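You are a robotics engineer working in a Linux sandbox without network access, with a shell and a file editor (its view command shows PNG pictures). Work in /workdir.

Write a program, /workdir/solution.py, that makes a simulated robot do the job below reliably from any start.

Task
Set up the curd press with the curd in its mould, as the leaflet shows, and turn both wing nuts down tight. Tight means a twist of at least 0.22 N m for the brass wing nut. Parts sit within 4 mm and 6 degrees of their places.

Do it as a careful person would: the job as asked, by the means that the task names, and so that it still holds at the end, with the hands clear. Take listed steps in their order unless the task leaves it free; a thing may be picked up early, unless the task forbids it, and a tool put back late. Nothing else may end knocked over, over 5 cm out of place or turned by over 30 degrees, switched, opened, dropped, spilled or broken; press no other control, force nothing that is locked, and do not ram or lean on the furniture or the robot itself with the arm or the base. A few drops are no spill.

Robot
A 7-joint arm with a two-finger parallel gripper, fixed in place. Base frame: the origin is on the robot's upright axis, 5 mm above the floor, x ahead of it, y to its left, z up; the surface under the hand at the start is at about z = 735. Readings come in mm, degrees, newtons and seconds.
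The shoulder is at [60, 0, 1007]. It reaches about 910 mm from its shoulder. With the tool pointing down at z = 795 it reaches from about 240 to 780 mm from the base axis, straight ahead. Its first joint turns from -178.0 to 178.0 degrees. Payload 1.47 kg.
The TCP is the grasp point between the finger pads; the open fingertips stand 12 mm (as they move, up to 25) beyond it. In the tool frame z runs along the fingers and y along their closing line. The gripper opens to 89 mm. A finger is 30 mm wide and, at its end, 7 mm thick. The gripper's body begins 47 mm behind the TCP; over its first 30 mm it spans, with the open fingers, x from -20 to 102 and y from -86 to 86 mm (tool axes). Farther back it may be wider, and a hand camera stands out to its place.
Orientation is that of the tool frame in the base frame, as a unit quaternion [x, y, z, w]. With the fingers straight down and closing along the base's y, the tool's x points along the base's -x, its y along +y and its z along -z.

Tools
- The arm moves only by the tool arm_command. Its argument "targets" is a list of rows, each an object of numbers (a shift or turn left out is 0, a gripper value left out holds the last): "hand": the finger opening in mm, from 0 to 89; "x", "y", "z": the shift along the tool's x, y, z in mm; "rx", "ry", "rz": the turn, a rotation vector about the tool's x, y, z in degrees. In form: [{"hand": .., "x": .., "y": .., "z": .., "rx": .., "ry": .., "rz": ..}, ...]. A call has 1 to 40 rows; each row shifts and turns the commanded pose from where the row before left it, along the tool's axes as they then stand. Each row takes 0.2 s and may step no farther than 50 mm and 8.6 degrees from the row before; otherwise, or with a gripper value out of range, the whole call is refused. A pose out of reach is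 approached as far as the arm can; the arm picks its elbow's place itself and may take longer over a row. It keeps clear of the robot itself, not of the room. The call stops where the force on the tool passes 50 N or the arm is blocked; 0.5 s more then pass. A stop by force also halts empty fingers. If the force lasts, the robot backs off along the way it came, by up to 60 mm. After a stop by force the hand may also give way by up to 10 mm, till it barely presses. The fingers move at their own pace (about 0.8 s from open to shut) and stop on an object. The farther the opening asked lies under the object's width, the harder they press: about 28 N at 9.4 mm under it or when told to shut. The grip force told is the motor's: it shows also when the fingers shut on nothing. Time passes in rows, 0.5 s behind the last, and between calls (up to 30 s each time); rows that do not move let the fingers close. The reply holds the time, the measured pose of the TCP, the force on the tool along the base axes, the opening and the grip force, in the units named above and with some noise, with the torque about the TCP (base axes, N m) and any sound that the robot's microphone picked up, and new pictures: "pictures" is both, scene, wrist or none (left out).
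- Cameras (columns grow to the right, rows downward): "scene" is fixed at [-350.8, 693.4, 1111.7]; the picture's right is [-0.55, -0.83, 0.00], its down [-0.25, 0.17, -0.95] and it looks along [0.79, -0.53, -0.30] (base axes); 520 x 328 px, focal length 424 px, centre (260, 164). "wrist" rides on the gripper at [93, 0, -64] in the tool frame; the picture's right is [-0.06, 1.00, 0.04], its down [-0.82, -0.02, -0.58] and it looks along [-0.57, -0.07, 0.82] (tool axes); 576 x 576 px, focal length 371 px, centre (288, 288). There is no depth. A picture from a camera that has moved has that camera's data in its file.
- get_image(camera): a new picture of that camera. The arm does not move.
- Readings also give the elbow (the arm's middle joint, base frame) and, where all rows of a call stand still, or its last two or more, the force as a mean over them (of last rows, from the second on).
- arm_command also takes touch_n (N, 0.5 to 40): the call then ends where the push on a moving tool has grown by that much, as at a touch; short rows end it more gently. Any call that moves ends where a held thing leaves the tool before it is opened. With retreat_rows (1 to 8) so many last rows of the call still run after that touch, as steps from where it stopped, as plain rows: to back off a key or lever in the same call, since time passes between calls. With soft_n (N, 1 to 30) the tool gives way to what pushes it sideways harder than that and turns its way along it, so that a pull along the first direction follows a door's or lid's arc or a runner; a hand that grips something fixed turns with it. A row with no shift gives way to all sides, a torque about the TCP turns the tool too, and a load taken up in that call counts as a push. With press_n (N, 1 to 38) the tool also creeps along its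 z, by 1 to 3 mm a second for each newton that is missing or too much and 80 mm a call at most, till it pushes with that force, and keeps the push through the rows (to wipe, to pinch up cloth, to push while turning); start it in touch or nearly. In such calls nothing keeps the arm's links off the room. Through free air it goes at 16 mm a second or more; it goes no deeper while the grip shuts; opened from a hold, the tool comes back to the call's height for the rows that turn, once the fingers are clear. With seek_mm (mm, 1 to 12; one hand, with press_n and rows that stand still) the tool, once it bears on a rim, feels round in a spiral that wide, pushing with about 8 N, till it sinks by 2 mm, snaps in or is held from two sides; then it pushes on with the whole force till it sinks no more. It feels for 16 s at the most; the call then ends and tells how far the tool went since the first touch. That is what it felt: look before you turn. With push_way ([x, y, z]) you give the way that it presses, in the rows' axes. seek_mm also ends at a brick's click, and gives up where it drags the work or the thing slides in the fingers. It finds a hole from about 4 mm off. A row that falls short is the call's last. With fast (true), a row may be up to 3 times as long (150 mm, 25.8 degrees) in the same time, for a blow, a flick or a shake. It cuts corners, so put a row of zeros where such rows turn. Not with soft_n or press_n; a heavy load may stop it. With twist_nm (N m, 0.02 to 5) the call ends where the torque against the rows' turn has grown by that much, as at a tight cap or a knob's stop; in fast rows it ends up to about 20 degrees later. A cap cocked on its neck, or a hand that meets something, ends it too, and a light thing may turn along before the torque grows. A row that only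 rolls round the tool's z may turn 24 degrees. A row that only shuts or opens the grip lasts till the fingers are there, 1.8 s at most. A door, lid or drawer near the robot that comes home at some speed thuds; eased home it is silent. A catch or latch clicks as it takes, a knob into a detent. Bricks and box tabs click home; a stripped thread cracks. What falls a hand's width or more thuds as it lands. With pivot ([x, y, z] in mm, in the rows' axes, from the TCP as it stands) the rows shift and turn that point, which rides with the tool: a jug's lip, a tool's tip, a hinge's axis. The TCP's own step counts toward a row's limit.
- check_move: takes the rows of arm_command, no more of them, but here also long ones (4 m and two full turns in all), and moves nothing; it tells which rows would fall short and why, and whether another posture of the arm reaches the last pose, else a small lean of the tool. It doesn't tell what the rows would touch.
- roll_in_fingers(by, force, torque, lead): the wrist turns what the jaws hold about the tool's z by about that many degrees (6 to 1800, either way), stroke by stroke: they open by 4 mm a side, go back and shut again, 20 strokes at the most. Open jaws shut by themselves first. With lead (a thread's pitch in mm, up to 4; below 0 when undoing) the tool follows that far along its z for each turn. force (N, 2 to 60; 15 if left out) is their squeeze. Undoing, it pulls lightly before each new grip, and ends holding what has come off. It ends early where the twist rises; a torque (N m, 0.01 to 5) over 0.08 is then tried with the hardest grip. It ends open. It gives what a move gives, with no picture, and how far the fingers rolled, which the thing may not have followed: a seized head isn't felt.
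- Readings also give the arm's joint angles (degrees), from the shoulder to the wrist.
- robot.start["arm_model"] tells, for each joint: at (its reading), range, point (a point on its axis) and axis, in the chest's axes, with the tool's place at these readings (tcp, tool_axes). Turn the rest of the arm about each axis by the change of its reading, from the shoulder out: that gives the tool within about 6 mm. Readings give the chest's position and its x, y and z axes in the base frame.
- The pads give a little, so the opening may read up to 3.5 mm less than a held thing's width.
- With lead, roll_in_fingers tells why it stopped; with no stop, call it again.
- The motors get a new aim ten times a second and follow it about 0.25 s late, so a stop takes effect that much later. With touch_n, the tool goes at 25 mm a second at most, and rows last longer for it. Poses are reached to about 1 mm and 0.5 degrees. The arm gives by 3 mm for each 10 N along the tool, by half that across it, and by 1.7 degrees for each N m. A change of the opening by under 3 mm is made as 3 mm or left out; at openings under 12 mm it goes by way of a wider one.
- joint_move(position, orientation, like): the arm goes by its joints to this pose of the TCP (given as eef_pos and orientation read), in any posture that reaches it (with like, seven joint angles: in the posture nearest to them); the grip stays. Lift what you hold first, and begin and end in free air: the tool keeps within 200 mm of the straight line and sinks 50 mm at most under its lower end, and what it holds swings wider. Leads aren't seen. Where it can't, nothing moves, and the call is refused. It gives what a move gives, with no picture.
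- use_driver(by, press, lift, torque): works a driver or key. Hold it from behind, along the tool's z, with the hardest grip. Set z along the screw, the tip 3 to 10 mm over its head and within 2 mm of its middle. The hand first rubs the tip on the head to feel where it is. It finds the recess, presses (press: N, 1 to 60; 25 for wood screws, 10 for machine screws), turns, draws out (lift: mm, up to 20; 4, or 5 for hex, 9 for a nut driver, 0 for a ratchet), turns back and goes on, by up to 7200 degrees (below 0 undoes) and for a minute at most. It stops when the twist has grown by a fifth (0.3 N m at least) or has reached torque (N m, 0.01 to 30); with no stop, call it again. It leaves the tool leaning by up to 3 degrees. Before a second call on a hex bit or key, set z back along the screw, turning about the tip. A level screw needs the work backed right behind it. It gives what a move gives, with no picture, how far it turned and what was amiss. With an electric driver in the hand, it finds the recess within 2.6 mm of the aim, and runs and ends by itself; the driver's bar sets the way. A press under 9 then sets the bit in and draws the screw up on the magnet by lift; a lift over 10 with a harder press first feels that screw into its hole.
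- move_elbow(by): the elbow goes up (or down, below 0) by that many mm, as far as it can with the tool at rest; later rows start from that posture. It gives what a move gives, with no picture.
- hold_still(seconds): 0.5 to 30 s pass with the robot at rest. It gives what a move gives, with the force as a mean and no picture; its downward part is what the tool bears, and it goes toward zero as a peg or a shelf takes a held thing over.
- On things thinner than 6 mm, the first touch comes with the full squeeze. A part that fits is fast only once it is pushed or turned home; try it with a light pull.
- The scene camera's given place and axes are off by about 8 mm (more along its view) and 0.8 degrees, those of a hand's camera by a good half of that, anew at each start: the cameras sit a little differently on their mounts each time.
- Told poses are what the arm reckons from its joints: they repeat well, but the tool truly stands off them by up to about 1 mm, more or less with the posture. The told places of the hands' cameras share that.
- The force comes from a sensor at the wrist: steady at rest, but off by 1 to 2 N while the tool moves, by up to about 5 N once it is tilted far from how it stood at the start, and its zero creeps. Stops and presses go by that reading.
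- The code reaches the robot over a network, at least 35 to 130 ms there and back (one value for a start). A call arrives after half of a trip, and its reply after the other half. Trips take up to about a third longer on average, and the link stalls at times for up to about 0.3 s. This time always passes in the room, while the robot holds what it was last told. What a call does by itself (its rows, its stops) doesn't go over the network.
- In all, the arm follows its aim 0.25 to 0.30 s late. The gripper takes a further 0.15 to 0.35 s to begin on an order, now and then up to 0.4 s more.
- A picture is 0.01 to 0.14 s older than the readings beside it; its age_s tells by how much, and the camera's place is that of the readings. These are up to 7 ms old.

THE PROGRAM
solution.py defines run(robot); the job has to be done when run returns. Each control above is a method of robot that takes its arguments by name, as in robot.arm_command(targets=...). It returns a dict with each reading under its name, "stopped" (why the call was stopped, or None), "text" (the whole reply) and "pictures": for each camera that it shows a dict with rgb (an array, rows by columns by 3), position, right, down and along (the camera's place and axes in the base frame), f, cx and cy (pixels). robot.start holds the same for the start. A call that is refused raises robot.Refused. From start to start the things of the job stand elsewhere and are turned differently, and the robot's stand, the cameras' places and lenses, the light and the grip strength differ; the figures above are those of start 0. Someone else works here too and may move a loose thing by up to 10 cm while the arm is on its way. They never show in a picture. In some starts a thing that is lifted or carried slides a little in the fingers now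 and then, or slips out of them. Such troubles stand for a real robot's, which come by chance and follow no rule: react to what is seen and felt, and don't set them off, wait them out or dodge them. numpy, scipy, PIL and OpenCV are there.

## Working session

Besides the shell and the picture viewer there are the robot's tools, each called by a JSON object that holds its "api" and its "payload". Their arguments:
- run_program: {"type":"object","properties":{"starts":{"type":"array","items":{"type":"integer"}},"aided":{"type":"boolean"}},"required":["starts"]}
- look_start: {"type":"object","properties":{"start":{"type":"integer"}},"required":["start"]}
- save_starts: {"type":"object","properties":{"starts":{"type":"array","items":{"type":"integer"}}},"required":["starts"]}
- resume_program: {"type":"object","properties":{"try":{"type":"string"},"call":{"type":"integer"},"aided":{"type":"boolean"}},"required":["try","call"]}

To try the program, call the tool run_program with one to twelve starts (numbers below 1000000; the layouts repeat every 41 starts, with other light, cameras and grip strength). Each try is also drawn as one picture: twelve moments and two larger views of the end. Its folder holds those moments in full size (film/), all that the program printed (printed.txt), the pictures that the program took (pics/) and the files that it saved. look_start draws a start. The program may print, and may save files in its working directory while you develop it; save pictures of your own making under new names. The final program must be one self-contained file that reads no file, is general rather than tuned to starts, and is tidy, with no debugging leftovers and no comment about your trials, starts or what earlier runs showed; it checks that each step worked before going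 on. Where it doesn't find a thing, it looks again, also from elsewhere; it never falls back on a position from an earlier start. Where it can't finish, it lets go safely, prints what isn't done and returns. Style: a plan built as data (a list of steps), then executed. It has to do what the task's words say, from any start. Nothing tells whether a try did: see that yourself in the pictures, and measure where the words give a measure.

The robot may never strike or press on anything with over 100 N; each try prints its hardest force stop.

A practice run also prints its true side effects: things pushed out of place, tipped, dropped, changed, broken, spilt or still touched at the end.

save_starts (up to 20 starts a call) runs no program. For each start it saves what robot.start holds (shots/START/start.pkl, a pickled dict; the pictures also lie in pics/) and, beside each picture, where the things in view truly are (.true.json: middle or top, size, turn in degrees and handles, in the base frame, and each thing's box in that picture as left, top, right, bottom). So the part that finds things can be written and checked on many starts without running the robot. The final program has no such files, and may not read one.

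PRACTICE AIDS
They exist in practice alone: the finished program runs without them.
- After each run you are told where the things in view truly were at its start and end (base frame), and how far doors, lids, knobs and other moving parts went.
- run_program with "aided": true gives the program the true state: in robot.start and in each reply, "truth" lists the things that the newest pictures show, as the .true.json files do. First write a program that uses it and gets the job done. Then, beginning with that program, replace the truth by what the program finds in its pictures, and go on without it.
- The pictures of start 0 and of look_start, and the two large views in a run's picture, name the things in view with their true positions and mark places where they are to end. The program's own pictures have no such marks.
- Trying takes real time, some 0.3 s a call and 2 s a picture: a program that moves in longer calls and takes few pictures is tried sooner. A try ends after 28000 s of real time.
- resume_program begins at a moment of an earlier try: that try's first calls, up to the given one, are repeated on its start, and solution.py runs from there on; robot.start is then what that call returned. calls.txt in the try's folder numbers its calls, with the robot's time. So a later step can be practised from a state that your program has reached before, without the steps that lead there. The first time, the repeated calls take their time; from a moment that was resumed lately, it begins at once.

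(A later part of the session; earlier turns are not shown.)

View /workdir/pics/a.png

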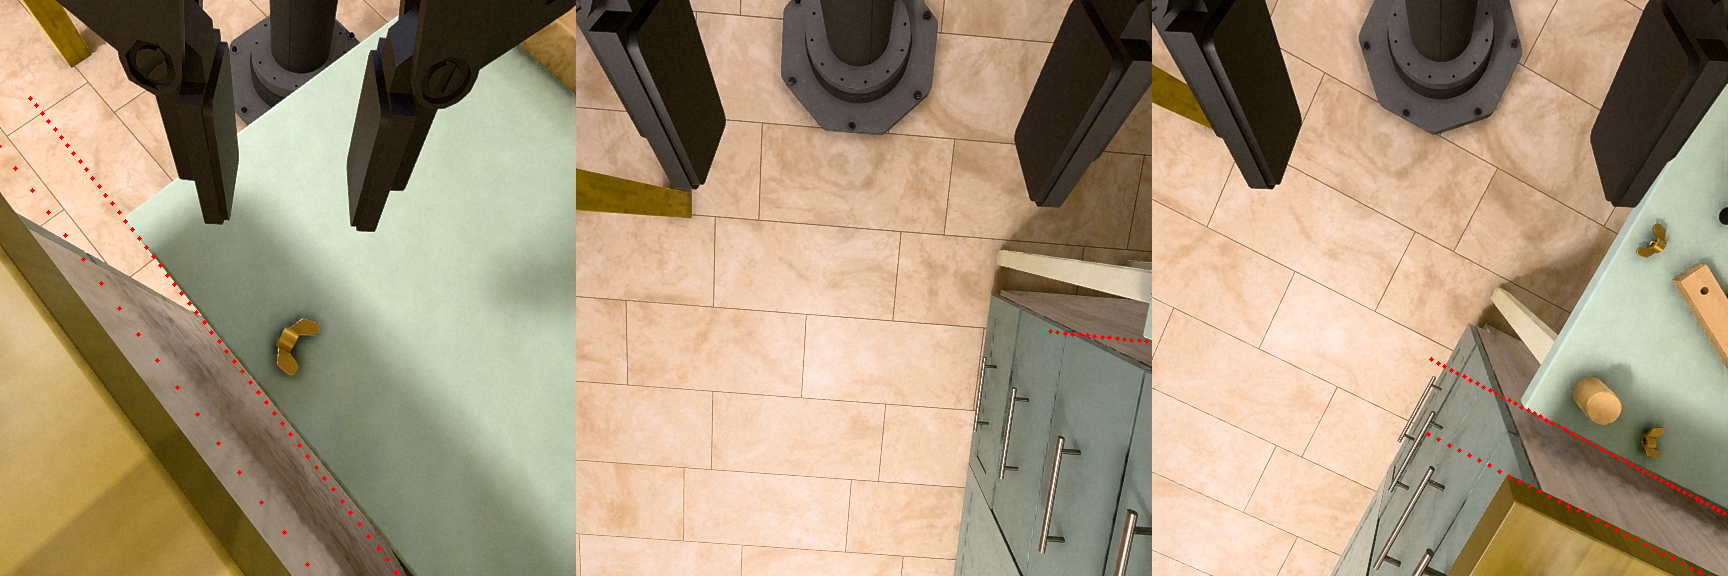

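```bash
cd /workdir && wc src/*.py && cat src/5_arm.py src/6_planning.py
```

```text
  109   307  2616 src/1_geometry.py
   90   705  4855 src/2_kit.py
  319  1833 15175 src/3_vision.py
  280  1715 14827 src/4_scene.py
  130   655  6216 src/5_arm.py
  223  1431 11814 src/6_planning.py
  235  1116 10597 src/7_handling.py
  367  1941 16482 src/8_job.py
 1753  9703 82582 total
# ---------------------------------------------------------------- the arm

# The joint angles that plans may use: clear of the limits, the elbow up and never straight.
JOINT_RANGES = np.array([(-120, 150), (-80, 105), (-1, 1), (34, 170), (-100, 100), (-85, 165),
                         (-165, 165)])
STILL = {"x": 0.0}  # a row that lets time pass


def hand_pose(heading, lean=0.0):
    """Fingers down, with the camera's side towards the heading and the tips leaning that way."""
    return turn(z=heading) @ turn(x=180) @ turn(y=lean)


class Linkage:
    """The arm's kinematics, from the model that the robot tells."""

    def __init__(self, start):
        model = start["arm_model"]
        chest, tool = shift(*start["chest position"]), shift(*model["tcp"])
        chest[:3, :3] = np.transpose(start["chest axes"])
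        tool[:3, :3] = np.transpose(model["tool_axes"])
        self.angles, self.tool = np.array(model["at"]), chest @ turn_exactly(tool)
        self.points = apply(chest, model["point"])
        self.axes = unit(np.array(model["axis"]) @ chest[:3, :3].T)
        self.twists = np.zeros((7, 4, 4))
        self.twists[:, :3, :3] = np.cross(np.eye(3), self.axes[:, None])
        self.twists[:, :3, 3] = np.cross(self.points, self.axes)

    def bearing(self, point):
        return azimuth(point - self.points[0])

    def distance(self, point):
        return norm((point - self.points[0])[..., :2])

    def forward(self, joints):
        """The tool's pose, and a point and the axis of each joint."""
        angles = np.radians(joints - self.angles)[:, None, None]
        steps = np.eye(4) + np.sin(angles) * self.twists
        steps += (1 - np.cos(angles)) * (self.twists @ self.twists)
        chain = np.array(list(itertools.accumulate(steps, np.matmul)))
        points = np.einsum("nij,nj->ni", chain[:, :3, :3], self.points) + chain[:, :3, 3]
        return chain[-1] @ self.tool, points, np.einsum("nij,nj->ni", chain[:, :3, :3], self.axes)

    def posture(self, pose):
        """The joint angles that reach a pose with the elbow up; None if there are none."""
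        bearing = self.bearing(apply(pose, (0, 0, -250)))
        local = turn(z=-bearing) @ pose
        lean = np.degrees(np.arctan2(local[0, 2], -local[2, 2]))
        roll = azimuth((turn(y=lean) @ local)[:3, 0])
        joints, free = np.array([bearing, 15, 0, 105, 0, 60 - lean, -roll]), [0, 1, 3, 4, 5, 6]
        for _ in range(20):
            tool, points, axes = self.forward(joints)
            error = np.r_[origin(pose) - origin(tool), 5 * rotation_vector(pose @ inverse(tool))]
            if norm(error) < 0.5:
                joints = wrap(joints)
                return joints if (joints == np.clip(joints, *JOINT_RANGES.T)).all() else None
            slopes = np.c_[np.radians(np.cross(axes, origin(tool) - points)), 5 * axes][free]
            step = np.linalg.solve(slopes @ slopes.T + 0.02 * np.eye(6), slopes @ error)
            joints[free] += step * min(1, 25 / abs(step).max())
        return None


class Arm:
    """The robot's controls, with its latest readings."""

    def __init__(self, robot, camera):
        self.robot, self.camera = robot, camera
        self.read(robot.start)
        self.mount = inverse(self.tool) @ self.view.told

    def read(self, reply):
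        self.tool = shift(*reply["eef_pos"])
        self.tool[:3, :3] = Rotation.from_quat(reply["orientation"]).as_matrix()
        self.joints, self.gap = np.array(reply["joint angles"]), reply["finger_gap"]
        self.squeeze = reply["finger_force"]
        self.force = np.array(reply.get("mean force", reply["force"]))
        self.twist, self.stopped = reply["wrist_torque"][2], reply.get("stopped")
        picture = reply["pictures"].get("wrist")
        self.view = picture and View(self.camera, picture, self.tool, self.gap)

    def command(self, rows, **options):
        """Run rows of arm_command. True if nothing stopped them."""
        self.read(self.robot.arm_command(targets=rows, **options))
        return not self.stopped

    def rows_to(self, pose, step):
        """Rows that lead straight to a pose."""
        change = inverse(self.tool) @ pose
        rotation = rotation_vector(change)
        count = int(np.clip(np.ceil(max(norm(origin(change)) / step, norm(rotation) / 8)), 1, 38))
        rows = []
        for k in range(count):
            way = apply(turn(*(-rotation * k / count)), origin(change) / count)
            values = np.r_[way, rotation / count].tolist()
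            rows.append(dict(zip(("x", "y", "z", "rx", "ry", "rz"), values)))
        return rows

    def move(self, pose, step=25, **options):
        return self.command(self.rows_to(pose, step), **options)

    def settle(self, pose, **options):
        """Take up what the arm still stands off a pose."""
        return self.command(self.rows_to(pose, 5) + [STILL] * 2, **options)

    def roll(self, angle, point, step, **options):
        """Roll about the tool's z while going to a point. Gives how far it rolled."""
        start, count = self.tool, int(np.clip(round(abs(angle) / step), 1, 38))
        way, rows = apply(inverse(start), point) / count, []
        for k in range(count):
            x, y, z = apply(turn(z=-angle * k / count), way).tolist()
            rows.append({"x": x, "y": y, "z": z, "rz": float(angle / count)})
        self.command(rows + [STILL] * 2, **options)
        return angle / 2 + wrap(azimuth((inverse(start) @ self.tool)[:3, 0]) - angle / 2)

    def swing(self, pose, joints):
        orientation = Rotation.from_matrix(pose[:3, :3]).as_quat()
        self.read(self.robot.joint_move(position=origin(pose).tolist(),
                                        orientation=orientation.tolist(), like=joints.tolist()))
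        return not self.stopped

    def fingers(self, opening, **options):
        """Set the opening, and wait till the fingers have come to rest."""
        self.command([{"hand": float(np.clip(opening, 0, 89))}] + [STILL] * 3, **options)
        for _ in range(5):
            if self.stopped:
                self.command([STILL] * 8, **options)

    def look(self):
        self.command([STILL], pictures="wrist")
        return self.view
# ---------------------------------------------------------------- planning

HOVER = 85.0  # how far over a grasp the hand stops to look
HAND_BODY = [np.vstack([lattice((-25, 25), (-52, 52), (-47,)),
                        lattice((-37, 37), (-52, 52), (-90, -150))]),
             lattice((-55, -30), (-17, 17), (-125, -85)),
             np.vstack([lattice((78, 112), (-18, 18), (-80, -44)),
                        lattice((30, 45), (-18, 18), (-130, -100))]),
             np.vstack([circle(44, z, count=12) for z in (-150, -290)])]
LINKS = [(1, 3, 65), (3, 5, 50), (5, 6, 50)]  # from joint, to joint, radius


@lru_cache(maxsize=None)
def hand_solids(gap):
    knuckles = lattice((-15, 15), np.array([-1, 1]) * (50 + 0.42 * gap), (-63, -44))
    return finger_solids(gap) + [knuckles] + HAND_BODY


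class Space:
    """The room that the arm has among the obstacles, with its fingers opened so far."""

    def __init__(self, linkage, scene, gap, load=(), without=()):
        self.linkage, self.level, self.obstacles = linkage, scene.level, scene.obstacles(without)
        solids = hand_solids(round(gap)) + list(load)
        planes = [np.unique(ConvexHull(solid).equations.round(3), axis=0) for solid in solids]
        self.planes, self.firsts = np.vstack(planes), np.cumsum([0, *map(len, planes[:-1])])
        self.body = np.vstack(hand_solids(round(gap))[-5:])
        self.corners = np.vstack(solids)

    def round_hand(self, tool):
        """The distance from the hand to the nearest obstacle."""
        local = apply(inverse(tool), self.obstacles)
        local = local[(abs(local - (0, 0, -110)) < (170, 170, 240)).all(axis=1)]
        heights = local @ self.planes[:, :3].T + self.planes[:, 3]
        return np.maximum.reduceat(heights, self.firsts, axis=1).min(initial=1e3)

    def clearance(self, joints, reaching_down=False):
        """The same for the whole arm and the table. Fingers that reach down may near the table."""
        tool, points, _ = self.linkage.forward(joints)
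        least = apply(tool, self.body if reaching_down else self.corners)[:, 2].min() - self.level
        least = min(least, self.round_hand(tool))
        for first, second, radius in LINKS:
            lowest, link = points[[first, second], 2].min() - radius, points[second] - points[first]
            offsets = self.obstacles[self.obstacles[:, 2] > lowest - 50] - points[first]
            offsets -= np.clip(offsets @ link / (link @ link), 0, 1)[:, None] * link
            least = min(least, lowest - self.level, norm(offsets).min(initial=1e3) - radius)
        return least

    def along(self, postures):
        """The least clearance on a way that goes by the joints from posture to posture."""
        return min(self.clearance(joints) for start, end in zip(postures, postures[1:])
                   for joints in np.linspace(start, end, 2 + int(
                       (abs(end - start) / (2, 2, 4, 3, 5, 5, 10)).max())))

    def descent(self, pose, height):
        """The least clearance on the way down to a pose, and how strained the arm is there."""
        postures = []
        for lift in np.linspace(0, height, 2 + int(height / 45)):
            postures.append(self.linkage.posture(raised(pose, lift)))
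            if postures[-1] is None:
                return -np.inf, np.inf
        strain = (abs(postures[0][4]) / 8 + abs(postures[0][6]) / 40
                  + np.ptp(postures, axis=0)[4] / 2 + max(0, 50 - np.min(postures, axis=0)[3]) / 2)
        least = min(self.clearance(joints, True) for joints in postures)
        for lift in np.arange(7, height, 7) if 0 < least < 40 else ():
            least = min(least, self.round_hand(raised(pose, lift)))
        return least, strain

    def over(self, pose, height):
        """A pose this high above the table over the given one, or as near to that as is in reach.

        It keeps the lean, unless the forearm would have to roll far for it.
        """
        inward = -direction(self.linkage.bearing(origin(pose)))
        attitudes = (pose, hand_pose(azimuth(pose[:3, 1]) + 90))
        for pull, attitude in itertools.product(range(0, 300, 30), attitudes):
            waypoint = moved_to(attitude, np.r_[pose[:2, 3], self.level + height] + pull * inward)
            joints = self.linkage.posture(waypoint)
            if joints is not None and abs(joints[4]) < 35:
                return waypoint
        return None

    def route(self, start, joints, goal):
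        """The poses on the lowest clear way to a goal."""
        if self.linkage.posture(goal) is None:
            raise Trouble("a place is out of reach")
        enough = min(30, self.clearance(joints) - 3, self.clearance(self.linkage.posture(goal)) - 3)
        best, best_clearance = None, min(5, enough)
        for height in (0, 200, 290, 370, 450):
            stops = [self.over(end, height) for end in (start, goal)
                     if end[2, 3] < self.level + height - 10]
            stops = [stop for stop in stops if stop is not None] + [goal]
            clearance = self.along([joints] + [self.linkage.posture(stop) for stop in stops])
            if clearance >= enough:
                return stops
            if clearance > best_clearance:
                best, best_clearance = stops, clearance
        if best is None:
            raise Trouble("the arm has no clear way")
        return best


@dataclass(eq=False)
class Grasp:
    grip: Grip
    pose: np.ndarray
    opening: float
    square: bool  # the fingers lie along the part's axis, so that it can be fitted
    cost: float


def grasps(thing):
    """All the ways to put the fingers round a thing, whatever stands near it."""
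    scale, foot, fallen = thing.scale, thing.foot, round(tilt(thing.pose) / 90)
    for grip in GRIPS[thing.shape]:
        width, opening = grip.width * scale, min(89, grip.width * scale + grip.room)
        tip = tip_reach(width)
        tips = lattice((-15, 15), (-opening / 2 - 7, opening / 2 + 7), (tip,))
        for heading in grip.headings:
            frame = (thing.pose @ shift(grip.along * scale, 0, grip.height * scale)
                     @ hand_pose(heading) @ shift(y=grip.aside * scale) @ turn(x=grip.cant))
            if abs(frame[2, 1]) > 0.2:
                continue
            contacts = apply(frame, [(0, -width / 2, 0), (0, width / 2, 0)])
            cants = (0, -10, 10, -16, 16) if thing.shape.period else (0,)
            offsets = sorted({0, -grip.offset, grip.offset})
            pitches = [pitch for pitch in range(-grip.pitch, grip.pitch + 1, 5)
                       if tilt(frame @ turn(y=pitch)) > 115]
            for pitch, cant, offset in itertools.product(pitches, cants, offsets):
                pose = frame @ turn(y=pitch) @ turn(x=cant) @ shift(x=offset)
                lean = 180 - tilt(pose)
                if lean > 61:
                    continue
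                rights_it = abs(pitch) <= (60, 30, 120)[fallen] and abs(grip.cant) < 45
                pose = pose @ shift(z=grip.depth + min(abs(pitch), 30) / 10 - tip)
                if rights_it or grip.floor:  # the fingers have to be clear of the table once it stands
                    sunk = grip.floor * scale - apply(inverse(thing.pose) @ pose, tips)[:, 2].min()
                    pose = shift(*max(0, sunk + 1) * thing.pose[:3, 2]) @ pose
                pose = raised(pose, max(0, foot + 2 - apply(pose, tips)[:, 2].min()))
                on_pads = apply(inverse(pose), contacts)
                bite = tip + abs(cant) / 2.5 - on_pads[:, 2].max()
                if abs(on_pads[:, 0]).max() > 12 or bite < 0.5:
                    continue
                square = (grip is GRIPS[thing.shape][0] and pitch == cant == offset == 0
                          and tilt(thing.pose) < 3)
                cost = 0 if square else lean / 2 + 100 * (max(fallen, 1) + (not rights_it))
                cost += 2 * abs(cant) + 3 * abs(offset) + 30 * (abs(grip.cant) > 45) + 200 * (bite < 2.5)
                yield Grasp(grip, pose, opening, square, cost)


def crowding(clearance):
    return np.interp(clearance, (2, 6, 12, 30), (120, 40, 12, 0), left=np.inf)


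def best_grasp(linkage, scene, thing):
    """The grasp that brings the thing nearest to being fitted, with the most room; or None."""
    best, spaces = None, {}
    for grasp in sorted(grasps(thing), key=lambda grasp: grasp.cost):
        if best and grasp.cost >= best.cost:
            break
        if grasp.grip not in spaces:
            spaces[grasp.grip] = Space(linkage, scene, grasp.opening, without=[thing])
        clearance, strain = spaces[grasp.grip].descent(grasp.pose, HOVER)
        grasp.cost += crowding(clearance) + strain + 80 * sum(
            abs((grasp.pose - pose) * (30, 30, 30, 1)).max() < 6 for pose in scene.missed)
        if grasp.cost < (best.cost if best else np.inf):
            best = grasp
    return best


def free_places(linkage, scene, radius):
    """Places on the table for a thing of that radius, the roomiest and handiest first."""
    room = cKDTree(scene.obstacles()[:, :2]).query(scene.places[:, :2])[0]
    room = np.minimum(room, scene.bareness + 10) - radius
    merit = np.minimum(room, 80) - np.maximum(abs(linkage.distance(scene.places) - 500) - 40, 0) / 4
    merit[room < 15] = -np.inf
    places = []
    while len(places) < 6 and merit.max() > -np.inf:
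        places.append(np.r_[scene.places[merit.argmax(), :2], scene.level])
        merit[norm(scene.places - places[-1]) < 60] = -np.inf
    return places


def best_rest(linkage, scene, held, attitude, opening):
    """Where to set a held thing down for a better grasp: upright, or as near to that as may be."""
    space = Space(linkage, scene, opening, held.solids)
    restings = [np.eye(4), attitude]
    if tilt(attitude) > 135:
        restings.append(attitude @ inverse(held.pose) @ turn(y=-90) @ held.pose)
    best, best_cost = None, np.inf
    for rank, place in enumerate(free_places(linkage, scene, held.shape.points[:, 1].max())):
        for resting, quarter in itertools.product(restings, (0, 90, -90, 45, -45, 150)):
            closing = azimuth((resting @ inverse(held.pose))[:3, 1])
            thing = Thing(held.shape, turn(z=linkage.bearing(place) - 90 + quarter - closing)
                          @ resting, held.scale)
            thing.pose = shift(*place - (*thing.middle[:2], thing.foot)) @ thing.pose
            if cKDTree(scene.places[scene.bareness < 20]).query(thing.points)[0].min() < 15:
                continue
            clearance, strain = space.descent(thing.pose @ inverse(held.pose), HOVER)
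            cost = 4 * rank + crowding(clearance - 5) + strain
            if cost + (100 if tilt(resting) > 45 else 0) < best_cost:
                grasp = best_grasp(linkage, scene, thing)
                if grasp and cost + grasp.cost < best_cost:
                    best, best_cost = thing, cost + grasp.cost
    if best is None:
        raise Trouble(f"there is no room to set the {held.shape.name} down")
    return best


def best_delivery(linkage, scene, held, seat, height, opening, roll=0):
    """The tool's pose, with the most room, that brings a held thing down onto its seat.

    From there the hand can roll on by the given angle.
    """
    space = Space(linkage, scene, opening, without=scene.fitted)
    poses = [seat @ turn(z=-yaw) @ inverse(held.pose)
             for yaw in range(0, 360, 180 if held.shape is BAR else 10)]
    descents = [space.descent(pose, height) for pose in poses]
    costs = [crowding(clearance) + strain for clearance, strain in descents]
    costs = np.max([np.roll(costs, -step) for step in range(1 + roll // 10)], axis=0)
    if costs.min() == np.inf:
        raise Trouble(f"the hand can't bring the {held.shape.name} to its place")
    return poses[costs.argmin()]
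```

```bash
cd /workdir && cat src/7_handling.py
```

```text
# ---------------------------------------------------------------- handling

TOUCH = 4.0  # N


class Handler:
    """Looks for things, picks them up and sets them down."""

    def __init__(self, robot):
        camera = Camera()
        self.arm, self.linkage, self.scene = Arm(robot, camera), Linkage(robot.start), Scene(camera)
        self.held = None  # the thing in the fingers, with its pose in the tool frame
        self.grasp = self.attitude = self.hold = None  # how it was taken, how it lay, the gap
        self.last_seen = {}  # for each shape, where one went missing

    def space(self):
        return Space(self.linkage, self.scene, self.arm.gap, self.held.solids if self.held else ())

    # moving

    def travel(self, goal):
        """Go to a pose in free air, clear of all that is known."""
        for stop in self.space().route(self.arm.tool, self.arm.joints, goal):
            start, end = self.arm.joints, self.linkage.posture(stop)
            pitch = (end - start)[1::2].sum()  # long swings are made in parts
            parts = 1 + int(max(abs(pitch) / 45, abs(end - start)[0] / 70))
            for joints in np.linspace(start, end, parts + 1)[1:]:
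                pose = stop if np.allclose(joints, end) else self.linkage.forward(joints)[0]
                self.insist(lambda: self.swing(pose, joints))

    def swing(self, pose, joints):
        """Go to a posture by the joints or, where that is refused, by rows along the same way."""
        try:
            return self.arm.swing(pose, joints)
        except self.arm.robot.Refused:
            way = [self.linkage.forward(between)[0]
                   for between in np.linspace(self.arm.joints, joints, 5)[1:-1]]
            return all(map(self.arm.move, way + [pose]))

    def insist(self, motion):
        """Make a motion through free air, going on after a stop for which there is no cause."""
        for _ in range(4):
            done = motion()
            self.check_hold()
            if done:
                return
            if norm(self.arm.force) > 15:
                break
        raise Trouble(f"the arm was stopped: {self.arm.stopped}")

    def rise(self, height):
        goal = raised(self.arm.tool, height)
        self.insist(lambda: self.arm.move(goal, 15))

    def lower(self, pose, beyond=0.0, step=3.0, force=TOUCH):
        """Go down to a pose, or beyond, till something is touched. Gives the height still left."""
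        self.arm.move(raised(pose, -beyond), step, touch_n=force)
        self.check_hold()
        return self.arm.tool[2, 3] - pose[2, 3]

    # looking

    def look_from(self, pose):
        self.travel(pose)
        return self.arm.look()

    def viewpoints(self, point, distance):
        """Poses within reach, from different sides, at which the camera faces a point."""
        space, bearing, poses = self.space(), self.linkage.bearing(point), []
        for roll in (0, 120, -120, 60, -60):
            for farther, lean in itertools.product((0, 70, 140, 210), (0, 20 if not roll else -15)):
                turned = hand_pose(bearing + roll, lean)
                aim = apply(turned @ self.arm.mount, np.array([0, -0.15, 1]) * (distance + farther))
                joints = self.linkage.posture(shift(*point - aim) @ turned)
                if joints is not None and space.clearance(joints) > 25:
                    poses.append(shift(*point - aim) @ turned)
                    break
        return poses

    def opposite(self, point, pose):
        """A list with the viewpoint, if any, that faces a point most unlike the given pose."""
        sight = (pose @ self.arm.mount)[:3, 2]
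        return sorted(self.viewpoints(point, 220),
                      key=lambda other: (other @ self.arm.mount)[:3, 2] @ sight)[:1]

    def sweep(self, variant):
        """Pictures from high up of everything within reach, each variant from other places."""
        offset, distance = ((0, 450), (8, 490), (-6, 560))[variant % 3]
        bearings = np.linspace(-42, 96, 7) + offset
        if self.linkage.bearing(origin(self.arm.tool)) > bearings.mean():
            bearings = bearings[::-1]
        middle = np.r_[self.linkage.points[0, :2], self.scene.level + 385]
        return [self.look_from(shift(*middle + distance * direction(bearing))
                               @ hand_pose(bearing, 40)) for bearing in bearings]

    def search(self, shape):
        """Look for a missing part: near where it was, then everywhere, then from elsewhere."""
        scene = self.scene
        near = np.r_[self.last_seen.get(shape, scene.base.middle)[:2], scene.level]
        self.arm.fingers(89)
        for look in (lambda: [self.look_from(pose) for pose in self.viewpoints(near, 350)[:3]],
                     lambda: self.sweep(1), lambda: self.sweep(2)):
            scene.take_stock(look())
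            if any(thing.shape is shape for thing in scene.loose):
                return
        raise Trouble(f"the {shape.name} is nowhere to be seen")

    # picking up

    def choose(self, shape):
        """The loose part of this shape that is best to take, and its grasp."""
        if sum(thing.shape is shape for thing in self.scene.things) < LOOSE_PARTS.count(shape):
            self.search(shape)
        things = [thing for thing in self.scene.loose if thing.shape is shape]
        options = [(thing, best_grasp(self.linkage, self.scene, thing)) for thing in things]
        options = [(thing, grasp) for thing, grasp in options if grasp]
        if not options:
            self.doubt(things[0], "the fingers have no way to it")
        return min(options, key=lambda option: option[1].cost)

    def doubt(self, thing, reason):
        """Forget a loose thing, so that it is looked for anew."""
        note(self, "doubt", thing)
        self.scene.loose.remove(thing)
        self.scene.doubted.append(thing)
        self.last_seen[thing.shape] = thing.middle
        raise Trouble(f"the {thing.shape.name} wasn't taken: {reason}")

    def close_in(self, shape):
        """Come over a part and see it from two sides. Gives it, a grasp and its presence."""
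        thing, grasp = self.choose(shape)
        self.arm.fingers(grasp.opening)
        hover = raised(grasp.pose, HOVER)
        views = [self.look_from(pose) for pose in self.opposite(thing.middle, hover) + [hover]]
        if not self.scene.track(thing, views):
            self.doubt(thing, "it isn't where it was")
        note(self, "tracked", thing)
        grasp = best_grasp(self.linkage, self.scene, thing)
        if not grasp:
            self.doubt(thing, "the fingers have no way to it")
        self.travel(raised(grasp.pose, HOVER))
        if abs(self.arm.gap - grasp.opening) > 3:
            self.arm.fingers(grasp.opening)
        return thing, grasp, self.scene.presence(thing, views[-1:])

    def shut_gently(self, width):
        """Shut on something soft in short steps, till the fingers just hold it."""
        for under in (-2, 2.5, 6.5):
            self.arm.fingers(width - under)
        if self.arm.squeeze < 2:
            self.arm.fingers(width - 10)

    def pick(self, shape):
        arm = self.arm
        thing, grasp, presence = self.close_in(shape)
        self.scene.missed.append(grasp.pose)  # till it has worked
        left = self.lower(grasp.pose)
        if left < 5:
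            arm.settle(raised(grasp.pose, left + 2 if arm.stopped else 0), pictures="wrist")
        if (left >= 5 or self.scene.presence(thing, [arm.view]) < 0.35 * presence
                or self.scene.has_moved(thing, arm.view, 5)):
            self.rise(HOVER - left)
            self.doubt(thing, "the fingers didn't get round it")
        width = grasp.grip.width * thing.scale
        if shape is CURD:
            self.shut_gently(width)
        else:
            arm.fingers(width - grasp.grip.slack - 12)
        if not -grasp.grip.slack - 3.5 < arm.gap - width < 3.5:
            arm.fingers(grasp.opening)
            self.rise(HOVER)
            self.doubt(thing, "the fingers didn't shut on its width")
        off = origin(inverse(arm.tool) @ grasp.pose) * (1, 0, 1)  # the fingers have centred it
        self.held = Thing(shape, shift(*off) @ inverse(grasp.pose) @ thing.pose, thing.scale)
        self.scene.loose.remove(thing)
        self.scene.missed.pop()
        thing.settle([0], 90 * round(tilt(thing.pose) / 90))
        self.grasp, self.attitude, self.hold = grasp, moved_to(thing.pose, 0), arm.gap
        note(self, "gripped")
        self.rise(HOVER)

    def check_hold(self):
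        if self.held and (self.arm.gap < self.hold - 3 or self.arm.squeeze < 0.5):
            shape = self.held.shape
            self.last_seen[shape], self.held = apply(self.arm.tool, self.held.middle), None
            raise Trouble(f"the {shape.name} slipped out of the fingers")

    # setting down

    def let_go(self, room):
        self.held = None
        self.arm.fingers(self.arm.gap + room)

    def set_down(self):
        """Put the held thing on a free place, where it can be taken better."""
        arm, scene, held = self.arm, self.scene, self.held
        for _ in range(4):
            thing = best_rest(self.linkage, scene, held, self.attitude, self.grasp.opening)
            pose = thing.pose @ inverse(held.pose)
            self.travel(raised(pose, HOVER))
            note(self, "over rest")
            left = 8 + self.lower(raised(pose, 8))
            if left < 20:
                break
            scene.bareness = np.minimum(scene.bareness, norm(scene.places - thing.middle) - 60)
            self.rise(HOVER + 20 - left)
        else:
            raise Trouble(f"there is no room to set the {held.shape.name} down")
        if left < 10:
            self.lower(pose, 8, 1, force=2.5)
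        self.let_go(self.grasp.opening - arm.gap)
        scene.loose.append(thing)
        self.rise(HOVER)

    def fetch(self, shape):
        """Get a part squarely into the fingers, by way of free places where it lies awkwardly."""
        for _ in range(7):
            self.pick(shape)
            if self.grasp.square:
                return
            self.set_down()
        raise Trouble(f"the {shape.name} won't stand upright")

    def come_clear(self):
        """Lift the hand off the work, and set down whatever it holds."""
        arm, scene = self.arm, self.scene
        if not self.held and arm.squeeze > 0.5:
            arm.fingers(arm.gap + 15)
        self.rise(max(scene.level + ROD_TOP * scene.scale + 80 - arm.tool[2, 3], 0))
        if self.held:
            self.set_down()


def note(*args):
    pass
```

```bash
cd /workdir && cat src/3_vision.py
```

```text
# ---------------------------------------------------------------- the hand camera

# Ranges of log(red / green), log(blue / green) and log(green), each less the table's.
COLOURS = {
    "table": ((-0.07, 0.05), (-0.14, 0.08), (-1.0, 0.7)),
    "shade": ((-0.12, 0.02), (-0.45, 0.08), (-1.3, 0.0)),
    "wood": ((0.2, 0.65), (-1.3, -0.17), (-1.6, 0.7)),
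    "brass": ((0.1, 0.6), (-4.0, -0.06), (-1.8, 0.9)),
    "cream": ((0.06, 0.3), (-0.5, 0.04), (-0.55, 1.0)),
    "white": ((0.035, 0.25), (-0.14, 0.25), (-0.55, 1.0)),
    "steel": ((0.055, 0.32), (-0.36, 0.2), (-1.9, 0.7)),
    "blue": ((-4.0, -0.2), (0.2, 1.5), (-1.8, 0.7)),
    "black": ((-4.0, 4.0), (-4.0, 4.0), (-6.0, -0.75)),
}


def tip_reach(gap):
    """How far the fingertips stand beyond the TCP; they swing on 55 mm links."""
    return np.sqrt(55.0 ** 2 - (gap / 2 - 9) ** 2) - 30


def finger_solids(gap):
    """The fingers and their links as convex pieces in the tool frame."""
    tip, inner = tip_reach(gap), gap / 2
    pieces = [lattice((-15, 15), (inner, inner + 7), (tip - 16, tip)),
              lattice((-15, 15), (inner, inner + 13), (tip - 50, tip - 14)),
              np.vstack([lattice((-15, 15), (inner + 2, inner + 20), (tip - 42,)),
                         lattice((-15, 15), (min(inner, 25), inner + 48), (tip - 75,))])]
    return [piece * [1, side, 1] for piece in pieces for side in (-1, 1)]


def sample(image, pixels):
    """The image at fractional pixels of any array shape; zero outside the image."""
    grid = np.asarray(pixels, np.float32)
    if not grid.size:
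        return np.zeros(grid.shape[:-1] + image.shape[2:])
    values = cv2.remap(image, grid.reshape(len(grid), -1, 2), None, cv2.INTER_LINEAR)
    return values.reshape(grid.shape[:-1] + image.shape[2:])


def commonest(tones, guess):
    """The tone at the peak of the hue's density that lies nearest to the guess."""
    for width in (0.08, 0.06, 0.04, 0.03, 0.03):
        near = norm(tones[:, :2] - guess[:2]) < width
        if near.sum() > 200:
            guess = np.median(tones[near], axis=0)
    return guess


@dataclass
class Camera:
    """What is learnt of the hand camera: how far it sits off its told place, and its tint."""
    correction: np.ndarray = field(default_factory=lambda: np.eye(4))
    table_tone: np.ndarray = None


class View:
    """One picture of the hand camera, with the pose of the tool."""

    def __init__(self, camera, picture, tool, gap):
        self.camera, self.tool, self.gap = camera, tool, gap
        self.rgb = np.ascontiguousarray(picture["rgb"], np.uint8)
        self.focal = picture["f"]
        self.centre = np.array([picture["cx"], picture["cy"]]) - 0.5
        axes = np.column_stack([picture[name] for name in ("right", "down", "along")])
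        self.told = shift(*picture["position"]) @ turn(*rotation_vector(axes))
        self._likeness = {}

    @property
    def tones(self):
        log = np.log(self.rgb.astype(np.float32) + 6)
        return log[..., [0, 2, 1]] - log[..., 1:2] * np.float32([1, 1, 0])

    @property
    def pose(self):
        return self.told @ self.camera.correction

    def project(self, points):
        local = apply(inverse(self.pose), points)
        pixels = self.focal * local[..., :2] / np.maximum(local[..., 2:], 1) + self.centre
        return np.clip(pixels, -5000, 5000)

    def shows(self, point):
        return bool((abs(self.project(point) - self.centre) < self.centre - 10).all())

    def cover(self, solids, margin=0):
        """The mask of convex solids, grown by a margin in pixels."""
        mask = np.zeros(self.rgb.shape[:2], np.uint8)
        for solid in solids:
            hull = cv2.convexHull(np.round(self.project(solid) * 8).astype(np.int32))
            cv2.fillConvexPoly(mask, hull, 1, shift=3)
        return cv2.dilate(mask, np.ones((2 * margin + 1,) * 2, np.uint8))

    def fingers(self, margin):
        return self.cover([apply(self.tool, solid) for solid in finger_solids(self.gap)], margin)

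    @cached_property
    def clear(self):
        """1 where the fingers don't hide the scene."""
        mask = 1 - self.fingers(5).astype(np.float32)
        return np.pad(mask[3:-3, 3:-3], 3)

    @cached_property
    def table_tone(self):
        return commonest(self.tones[::3, ::3].reshape(-1, 3), self.camera.table_tone)

    def likeness(self, colour):
        """For each pixel, from 0 to 1, how much it looks like that colour."""
        if colour not in self._likeness:
            tones = cv2.GaussianBlur(self.tones, (0, 0), 0.7) - np.float32(self.table_tone)
            low, high = np.float32(COLOURS[colour]).T
            inside = np.minimum(tones - low, high - tones) / np.float32([0.04, 0.08, 0.3])
            self._likeness[colour] = np.clip(inside + 0.5, 0, 1).prod(axis=2)
            if colour == "black":
                self._likeness[colour] *= 1 - self.likeness("shade")
        return self._likeness[colour]


def match_features(views):
    """Matched features: the told camera poses (n, 2, 4, 4) and the rays in them (n, 2, 3)."""
    sift = cv2.SIFT_create(700, contrastThreshold=0.02, enable_precise_upscale=True)
    found = []
    for view in views:
        grey = cv2.cvtColor(view.rgb, cv2.COLOR_RGB2GRAY)
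        keys, descriptors = sift.detectAndCompute(grey, 1 - view.fingers(25))
        if len(keys) > 2:
            flat = (np.array([key.pt for key in keys]) - view.centre) / view.focal
            found.append((view.told, unit(np.c_[flat, np.ones(len(flat))]), descriptors))
    poses, rays = [], []
    for (pose_a, rays_a, a), (pose_b, rays_b, b) in itertools.combinations(found, 2):
        for best, second in cv2.BFMatcher().knnMatch(a, b, k=2):
            if best.distance < 0.75 * second.distance:
                poses.append((pose_a, pose_b))
                rays.append((rays_a[best.queryIdx], rays_b[best.trainIdx]))
    if len(poses) < 50:
        raise Trouble("the hand camera's pictures have too little in common")
    return np.array(poses), np.array(rays)


def calibrate(camera, views):
    """Find how the camera truly sits on the hand. Gives the points that were seen twice."""
    def correction(x):
        return shift(*x[:3]) @ turn(*x[3:])

    def sightlines(x, chosen):
        true = poses[chosen] @ correction(x)
        return true[..., :3, 3], np.einsum("nkij,nkj->nki", true[..., :3, :3], rays[chosen])

    def misses(x, chosen):
        starts, ways = sightlines(x, chosen)
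        normals = np.cross((starts[:, 1] - starts[:, 0])[:, None], ways)
        return views[0].focal * (normals[:, 0] * ways[:, 1]).sum(1) / (norm(norm(normals)) + 1e-6)

    poses, rays = match_features(views)
    x, everything, usual = np.zeros(6), slice(None), np.repeat([8.0, 1.0], 3)
    for limit in (12, 4, 1.5):
        chosen = abs(misses(x, everything)) < limit
        x = least_squares(lambda y: np.r_[misses(y, chosen), y / usual], x,
                          loss="soft_l1", f_scale=limit / 5).x
    camera.correction = correction(x)

    starts, ways = sightlines(x, abs(misses(x, everything)) < 1)
    normal = np.cross(ways[:, 0], ways[:, 1])
    depth = (np.cross(starts[:, 1] - starts[:, 0], ways[:, 1]) * normal).sum(1)
    depth /= norm(normal) ** 2 + 1e-12
    return (starts[:, 0] + ways[:, 0] * depth[:, None])[(norm(normal) > 0.15) & (depth > 100)]


def outline(view, solids, spacing=4.0):
    """Points on the outline that convex solids make in a view, and its outward normals there."""
    flats = [view.project(solid).astype(np.float32) for solid in solids]
    orders = [cv2.convexHull(flat, returnPoints=False)[:, 0] for flat in flats]
    hulls = [flat[order] for flat, order in zip(flats, orders)]
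    sides = [np.roll(hull, -1, axis=0) - hull for hull in hulls]
    outward = [unit(side[:, ::-1] * [1, -1]) for side in sides]
    points, normals = [], []
    for k, solid in enumerate(solids):
        ends = np.r_[0, np.cumsum(norm(sides[k]))]
        count = int(np.clip(ends[-1] / spacing, 24, 160))
        place = np.interp((np.arange(count) + 0.5) / count * ends[-1], ends, np.arange(len(ends)))
        index = np.minimum(place.astype(int), len(sides[k]) - 1)
        share = (place - index)[:, None]
        corners = solid[orders[k]]
        here = corners[index] * (1 - share) + np.roll(corners, -1, axis=0)[index] * share
        pixels, bare = view.project(here), np.ones(count, bool)
        for other in set(range(len(solids))) - {k}:
            bare &= ((pixels[:, None] - hulls[other]) * outward[other]).sum(2).max(1) > 1.5
        points.append(here[bare])
        normals.append(outward[k][index][bare])
    return np.vstack(points), np.vstack(normals)


def rim_normals(view, rim):
    pixels = view.project(rim)
    return unit((np.roll(pixels, -1, axis=0) - np.roll(pixels, 1, axis=0))[:, ::-1] * [1, -1])


def find_edges(view, clear, points, normals, reach, colour=None):
    """How many pixels along its normal each point's edge lies, and how sure that is.

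    With a colour, edges that have it on their inner side alone count most.
    """
    offsets = np.arange(-np.ceil(reach) - 3, np.ceil(reach) + 3.1, 0.5)
    lines = view.project(points)[:, None] + offsets[:, None] * normals[:, None]
    profile = sample(view.rgb.astype(np.float32), lines)
    strength = norm(profile[:, 8:-4] - profile[:, 4:-8])
    strength /= 25 + np.median(profile[..., 1], axis=1, keepdims=True)
    merit = np.minimum(strength, 0.25) + 0.3 * strength
    if colour:
        like = sample(view.likeness(colour), lines)
        merit *= np.clip(like[:, :-12] - like[:, 12:], 0.05, 1)
    seen = sample(clear, lines) > 0.99
    merit *= seen[:, :-12] * seen[:, 12:] * np.exp(-0.7 * (offsets[6:-6] / reach) ** 2)
    rows = np.arange(len(points))[:, None]
    best = merit.argmax(axis=1)[:, None]
    around = np.clip(best + np.arange(-3, 4), 0, merit.shape[1] - 1)
    peak = strength[rows, around]
    peak = np.maximum(peak - 0.6 * peak.max(axis=1, keepdims=True), 1e-9)
    found = (peak * offsets[6:-6][around]).sum(1) / peak.sum(1)
    return found, np.minimum(merit[rows, best][:, 0] / 0.2, 1) * seen[:, len(offsets) // 2]


def fit(shape, pose, scale, views, masks, freedom, axes=np.eye(4), reaches=(8, 4, 2, 2)):
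    """Move a shape till its edges lie on those in the views. Gives its pose and scale.

    The freedom tells how far it may be off: three shifts and three turns in the given axes,
    and the scale in percent. Masks, one for each view, are 0 where it is hidden.
    """
    free = np.flatnonzero(freedom)
    stiffness = 1 / np.asarray(freedom, float)[free]
    pivot = moved_to(axes, apply(pose, shape.points.mean(axis=0) * scale))

    def change(x):
        grown = np.diag([1 + x[6] / 100] * 3 + [1])
        return pivot @ shift(*x[:3]) @ turn(*x[3:6]) @ grown @ inverse(pivot)

    x = np.zeros(7)
    for reach in reaches:
        placed = change(x) @ pose
        nudges = [change(x + 0.1 * np.eye(7)[k]) @ inverse(change(x)) for k in free]
        slopes, errors, weights = [], [], []
        for view, mask in zip(views, masks):
            solids = [apply(placed, solid * scale) for solid in shape.solids]
            edges = [(*outline(view, solids), shape.colour)]
            for rim in (apply(placed, rim * scale) for rim in shape.rims):
                edges.append((rim, rim_normals(view, rim), None))
            for points, normals, colour in edges:
                error, weight = find_edges(view, mask, points, normals, reach, colour)
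                moved = view.project(np.array([apply(nudge, points) for nudge in nudges]))
                slopes.append(((moved - view.project(points)) * normals).sum(2).T / 0.1)
                errors.append(error)
                weights.append(weight)
        slopes, errors, weights = np.vstack(slopes), np.hstack(errors), np.hstack(weights)
        step = np.zeros(len(free))
        for width in (reach, reach / 2, reach / 3, reach / 4):
            weighted = slopes.T * weights / (1 + ((errors - slopes @ step) / width) ** 2)
            step = np.linalg.solve(weighted @ slopes + np.diag(stiffness ** 2),
                                   weighted @ errors - stiffness ** 2 * x[free])
        x[free] += step
    growth = 1 + x[6] / 100
    return change(x) @ pose @ np.diag([1 / growth] * 3 + [1]), scale * growth


def agreement(shape, pose, scale, views, masks):
    """The share of the outline with the shape's colour inside and not outside; None if unseen."""
    shares = []
    for view, mask in zip(views, masks):
        points, normals = outline(view, [apply(pose, solid * scale) for solid in shape.solids])
        lines = view.project(points)[:, None] + np.array([[-2.0], [3.0]]) * normals[:, None]
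        seen = (sample(mask, lines) > 0.99).all(axis=1)
        if seen.sum() > len(seen) * (0.2 if shape in (BASE, BAR) else 0.4):
            like = sample(view.likeness(shape.colour), lines)[seen]
            shares.append(like[:, 0] * (1 - like[:, 1]))
    return np.hstack(shares).mean() if shares else None


def evidence(views, colour, grid, masks, unseen=0.0):
    """How much of a colour the views show, on average, at each point of a grid."""
    total, count = np.full(grid.shape[:-1], 0.01 * unseen, np.float32), 0.01
    for view, mask in zip(views, masks):
        pixels = view.project(grid)
        seen = sample(mask, pixels)
        total, count = total + seen * sample(view.likeness(colour), pixels), count + seen
    return total / count


def level_grid(frame, half_x, half_y, cell):
    """A grid of points in a frame's xy plane; columns run along x."""
    x, y = np.meshgrid(np.arange(-half_x, half_x, cell), np.arange(-half_y, half_y, cell))
    return apply(frame, np.dstack([x, y, np.zeros_like(x)]))


def footprint_kernel(solids, cell):
    """A filter that answers to the solids, seen from above, on a bare background."""
    half = int(norm(np.vstack(solids)[:, :2]).max() / cell) + 7
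    body = np.zeros((2 * half + 1,) * 2, np.uint8)
    for solid in solids:
        hull = cv2.convexHull(np.round((solid[:, :2] / cell + half) * 8).astype(np.int32))
        cv2.fillConvexPoly(body, hull, 1, shift=3)
    away = cv2.distanceTransform(1 - body, cv2.DIST_L2, 3)
    band = (away > 1) & (away < 6)
    return np.float32(body / body.sum() - band / band.sum())


def likeliest_places(solids, attitudes, shown, grid, count):
    """The poses at which the solids' footprint best matches what is shown on a level grid."""
    cell = norm(grid[0, 1] - grid[0, 0])
    to_grid = turn(z=-azimuth(grid[0, 1] - grid[0, 0]))
    best, which = np.full(shown.shape, -1.0), np.zeros(shown.shape, int)
    for k, attitude in enumerate(attitudes):
        kernel = footprint_kernel([apply(to_grid @ attitude, solid) for solid in solids], cell)
        answer = cv2.filter2D(shown, -1, kernel, borderType=cv2.BORDER_CONSTANT)
        best, which = np.maximum(best, answer), np.where(answer > best, k, which)
    places = []
    while len(places) < count and best.max() > 0.15:
        peak = np.unravel_index(best.argmax(), best.shape)
        places.append(shift(*grid[peak]) @ attitudes[which[peak]])
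        best[norm(grid - grid[peak]) < 30] = -1
    return places
```

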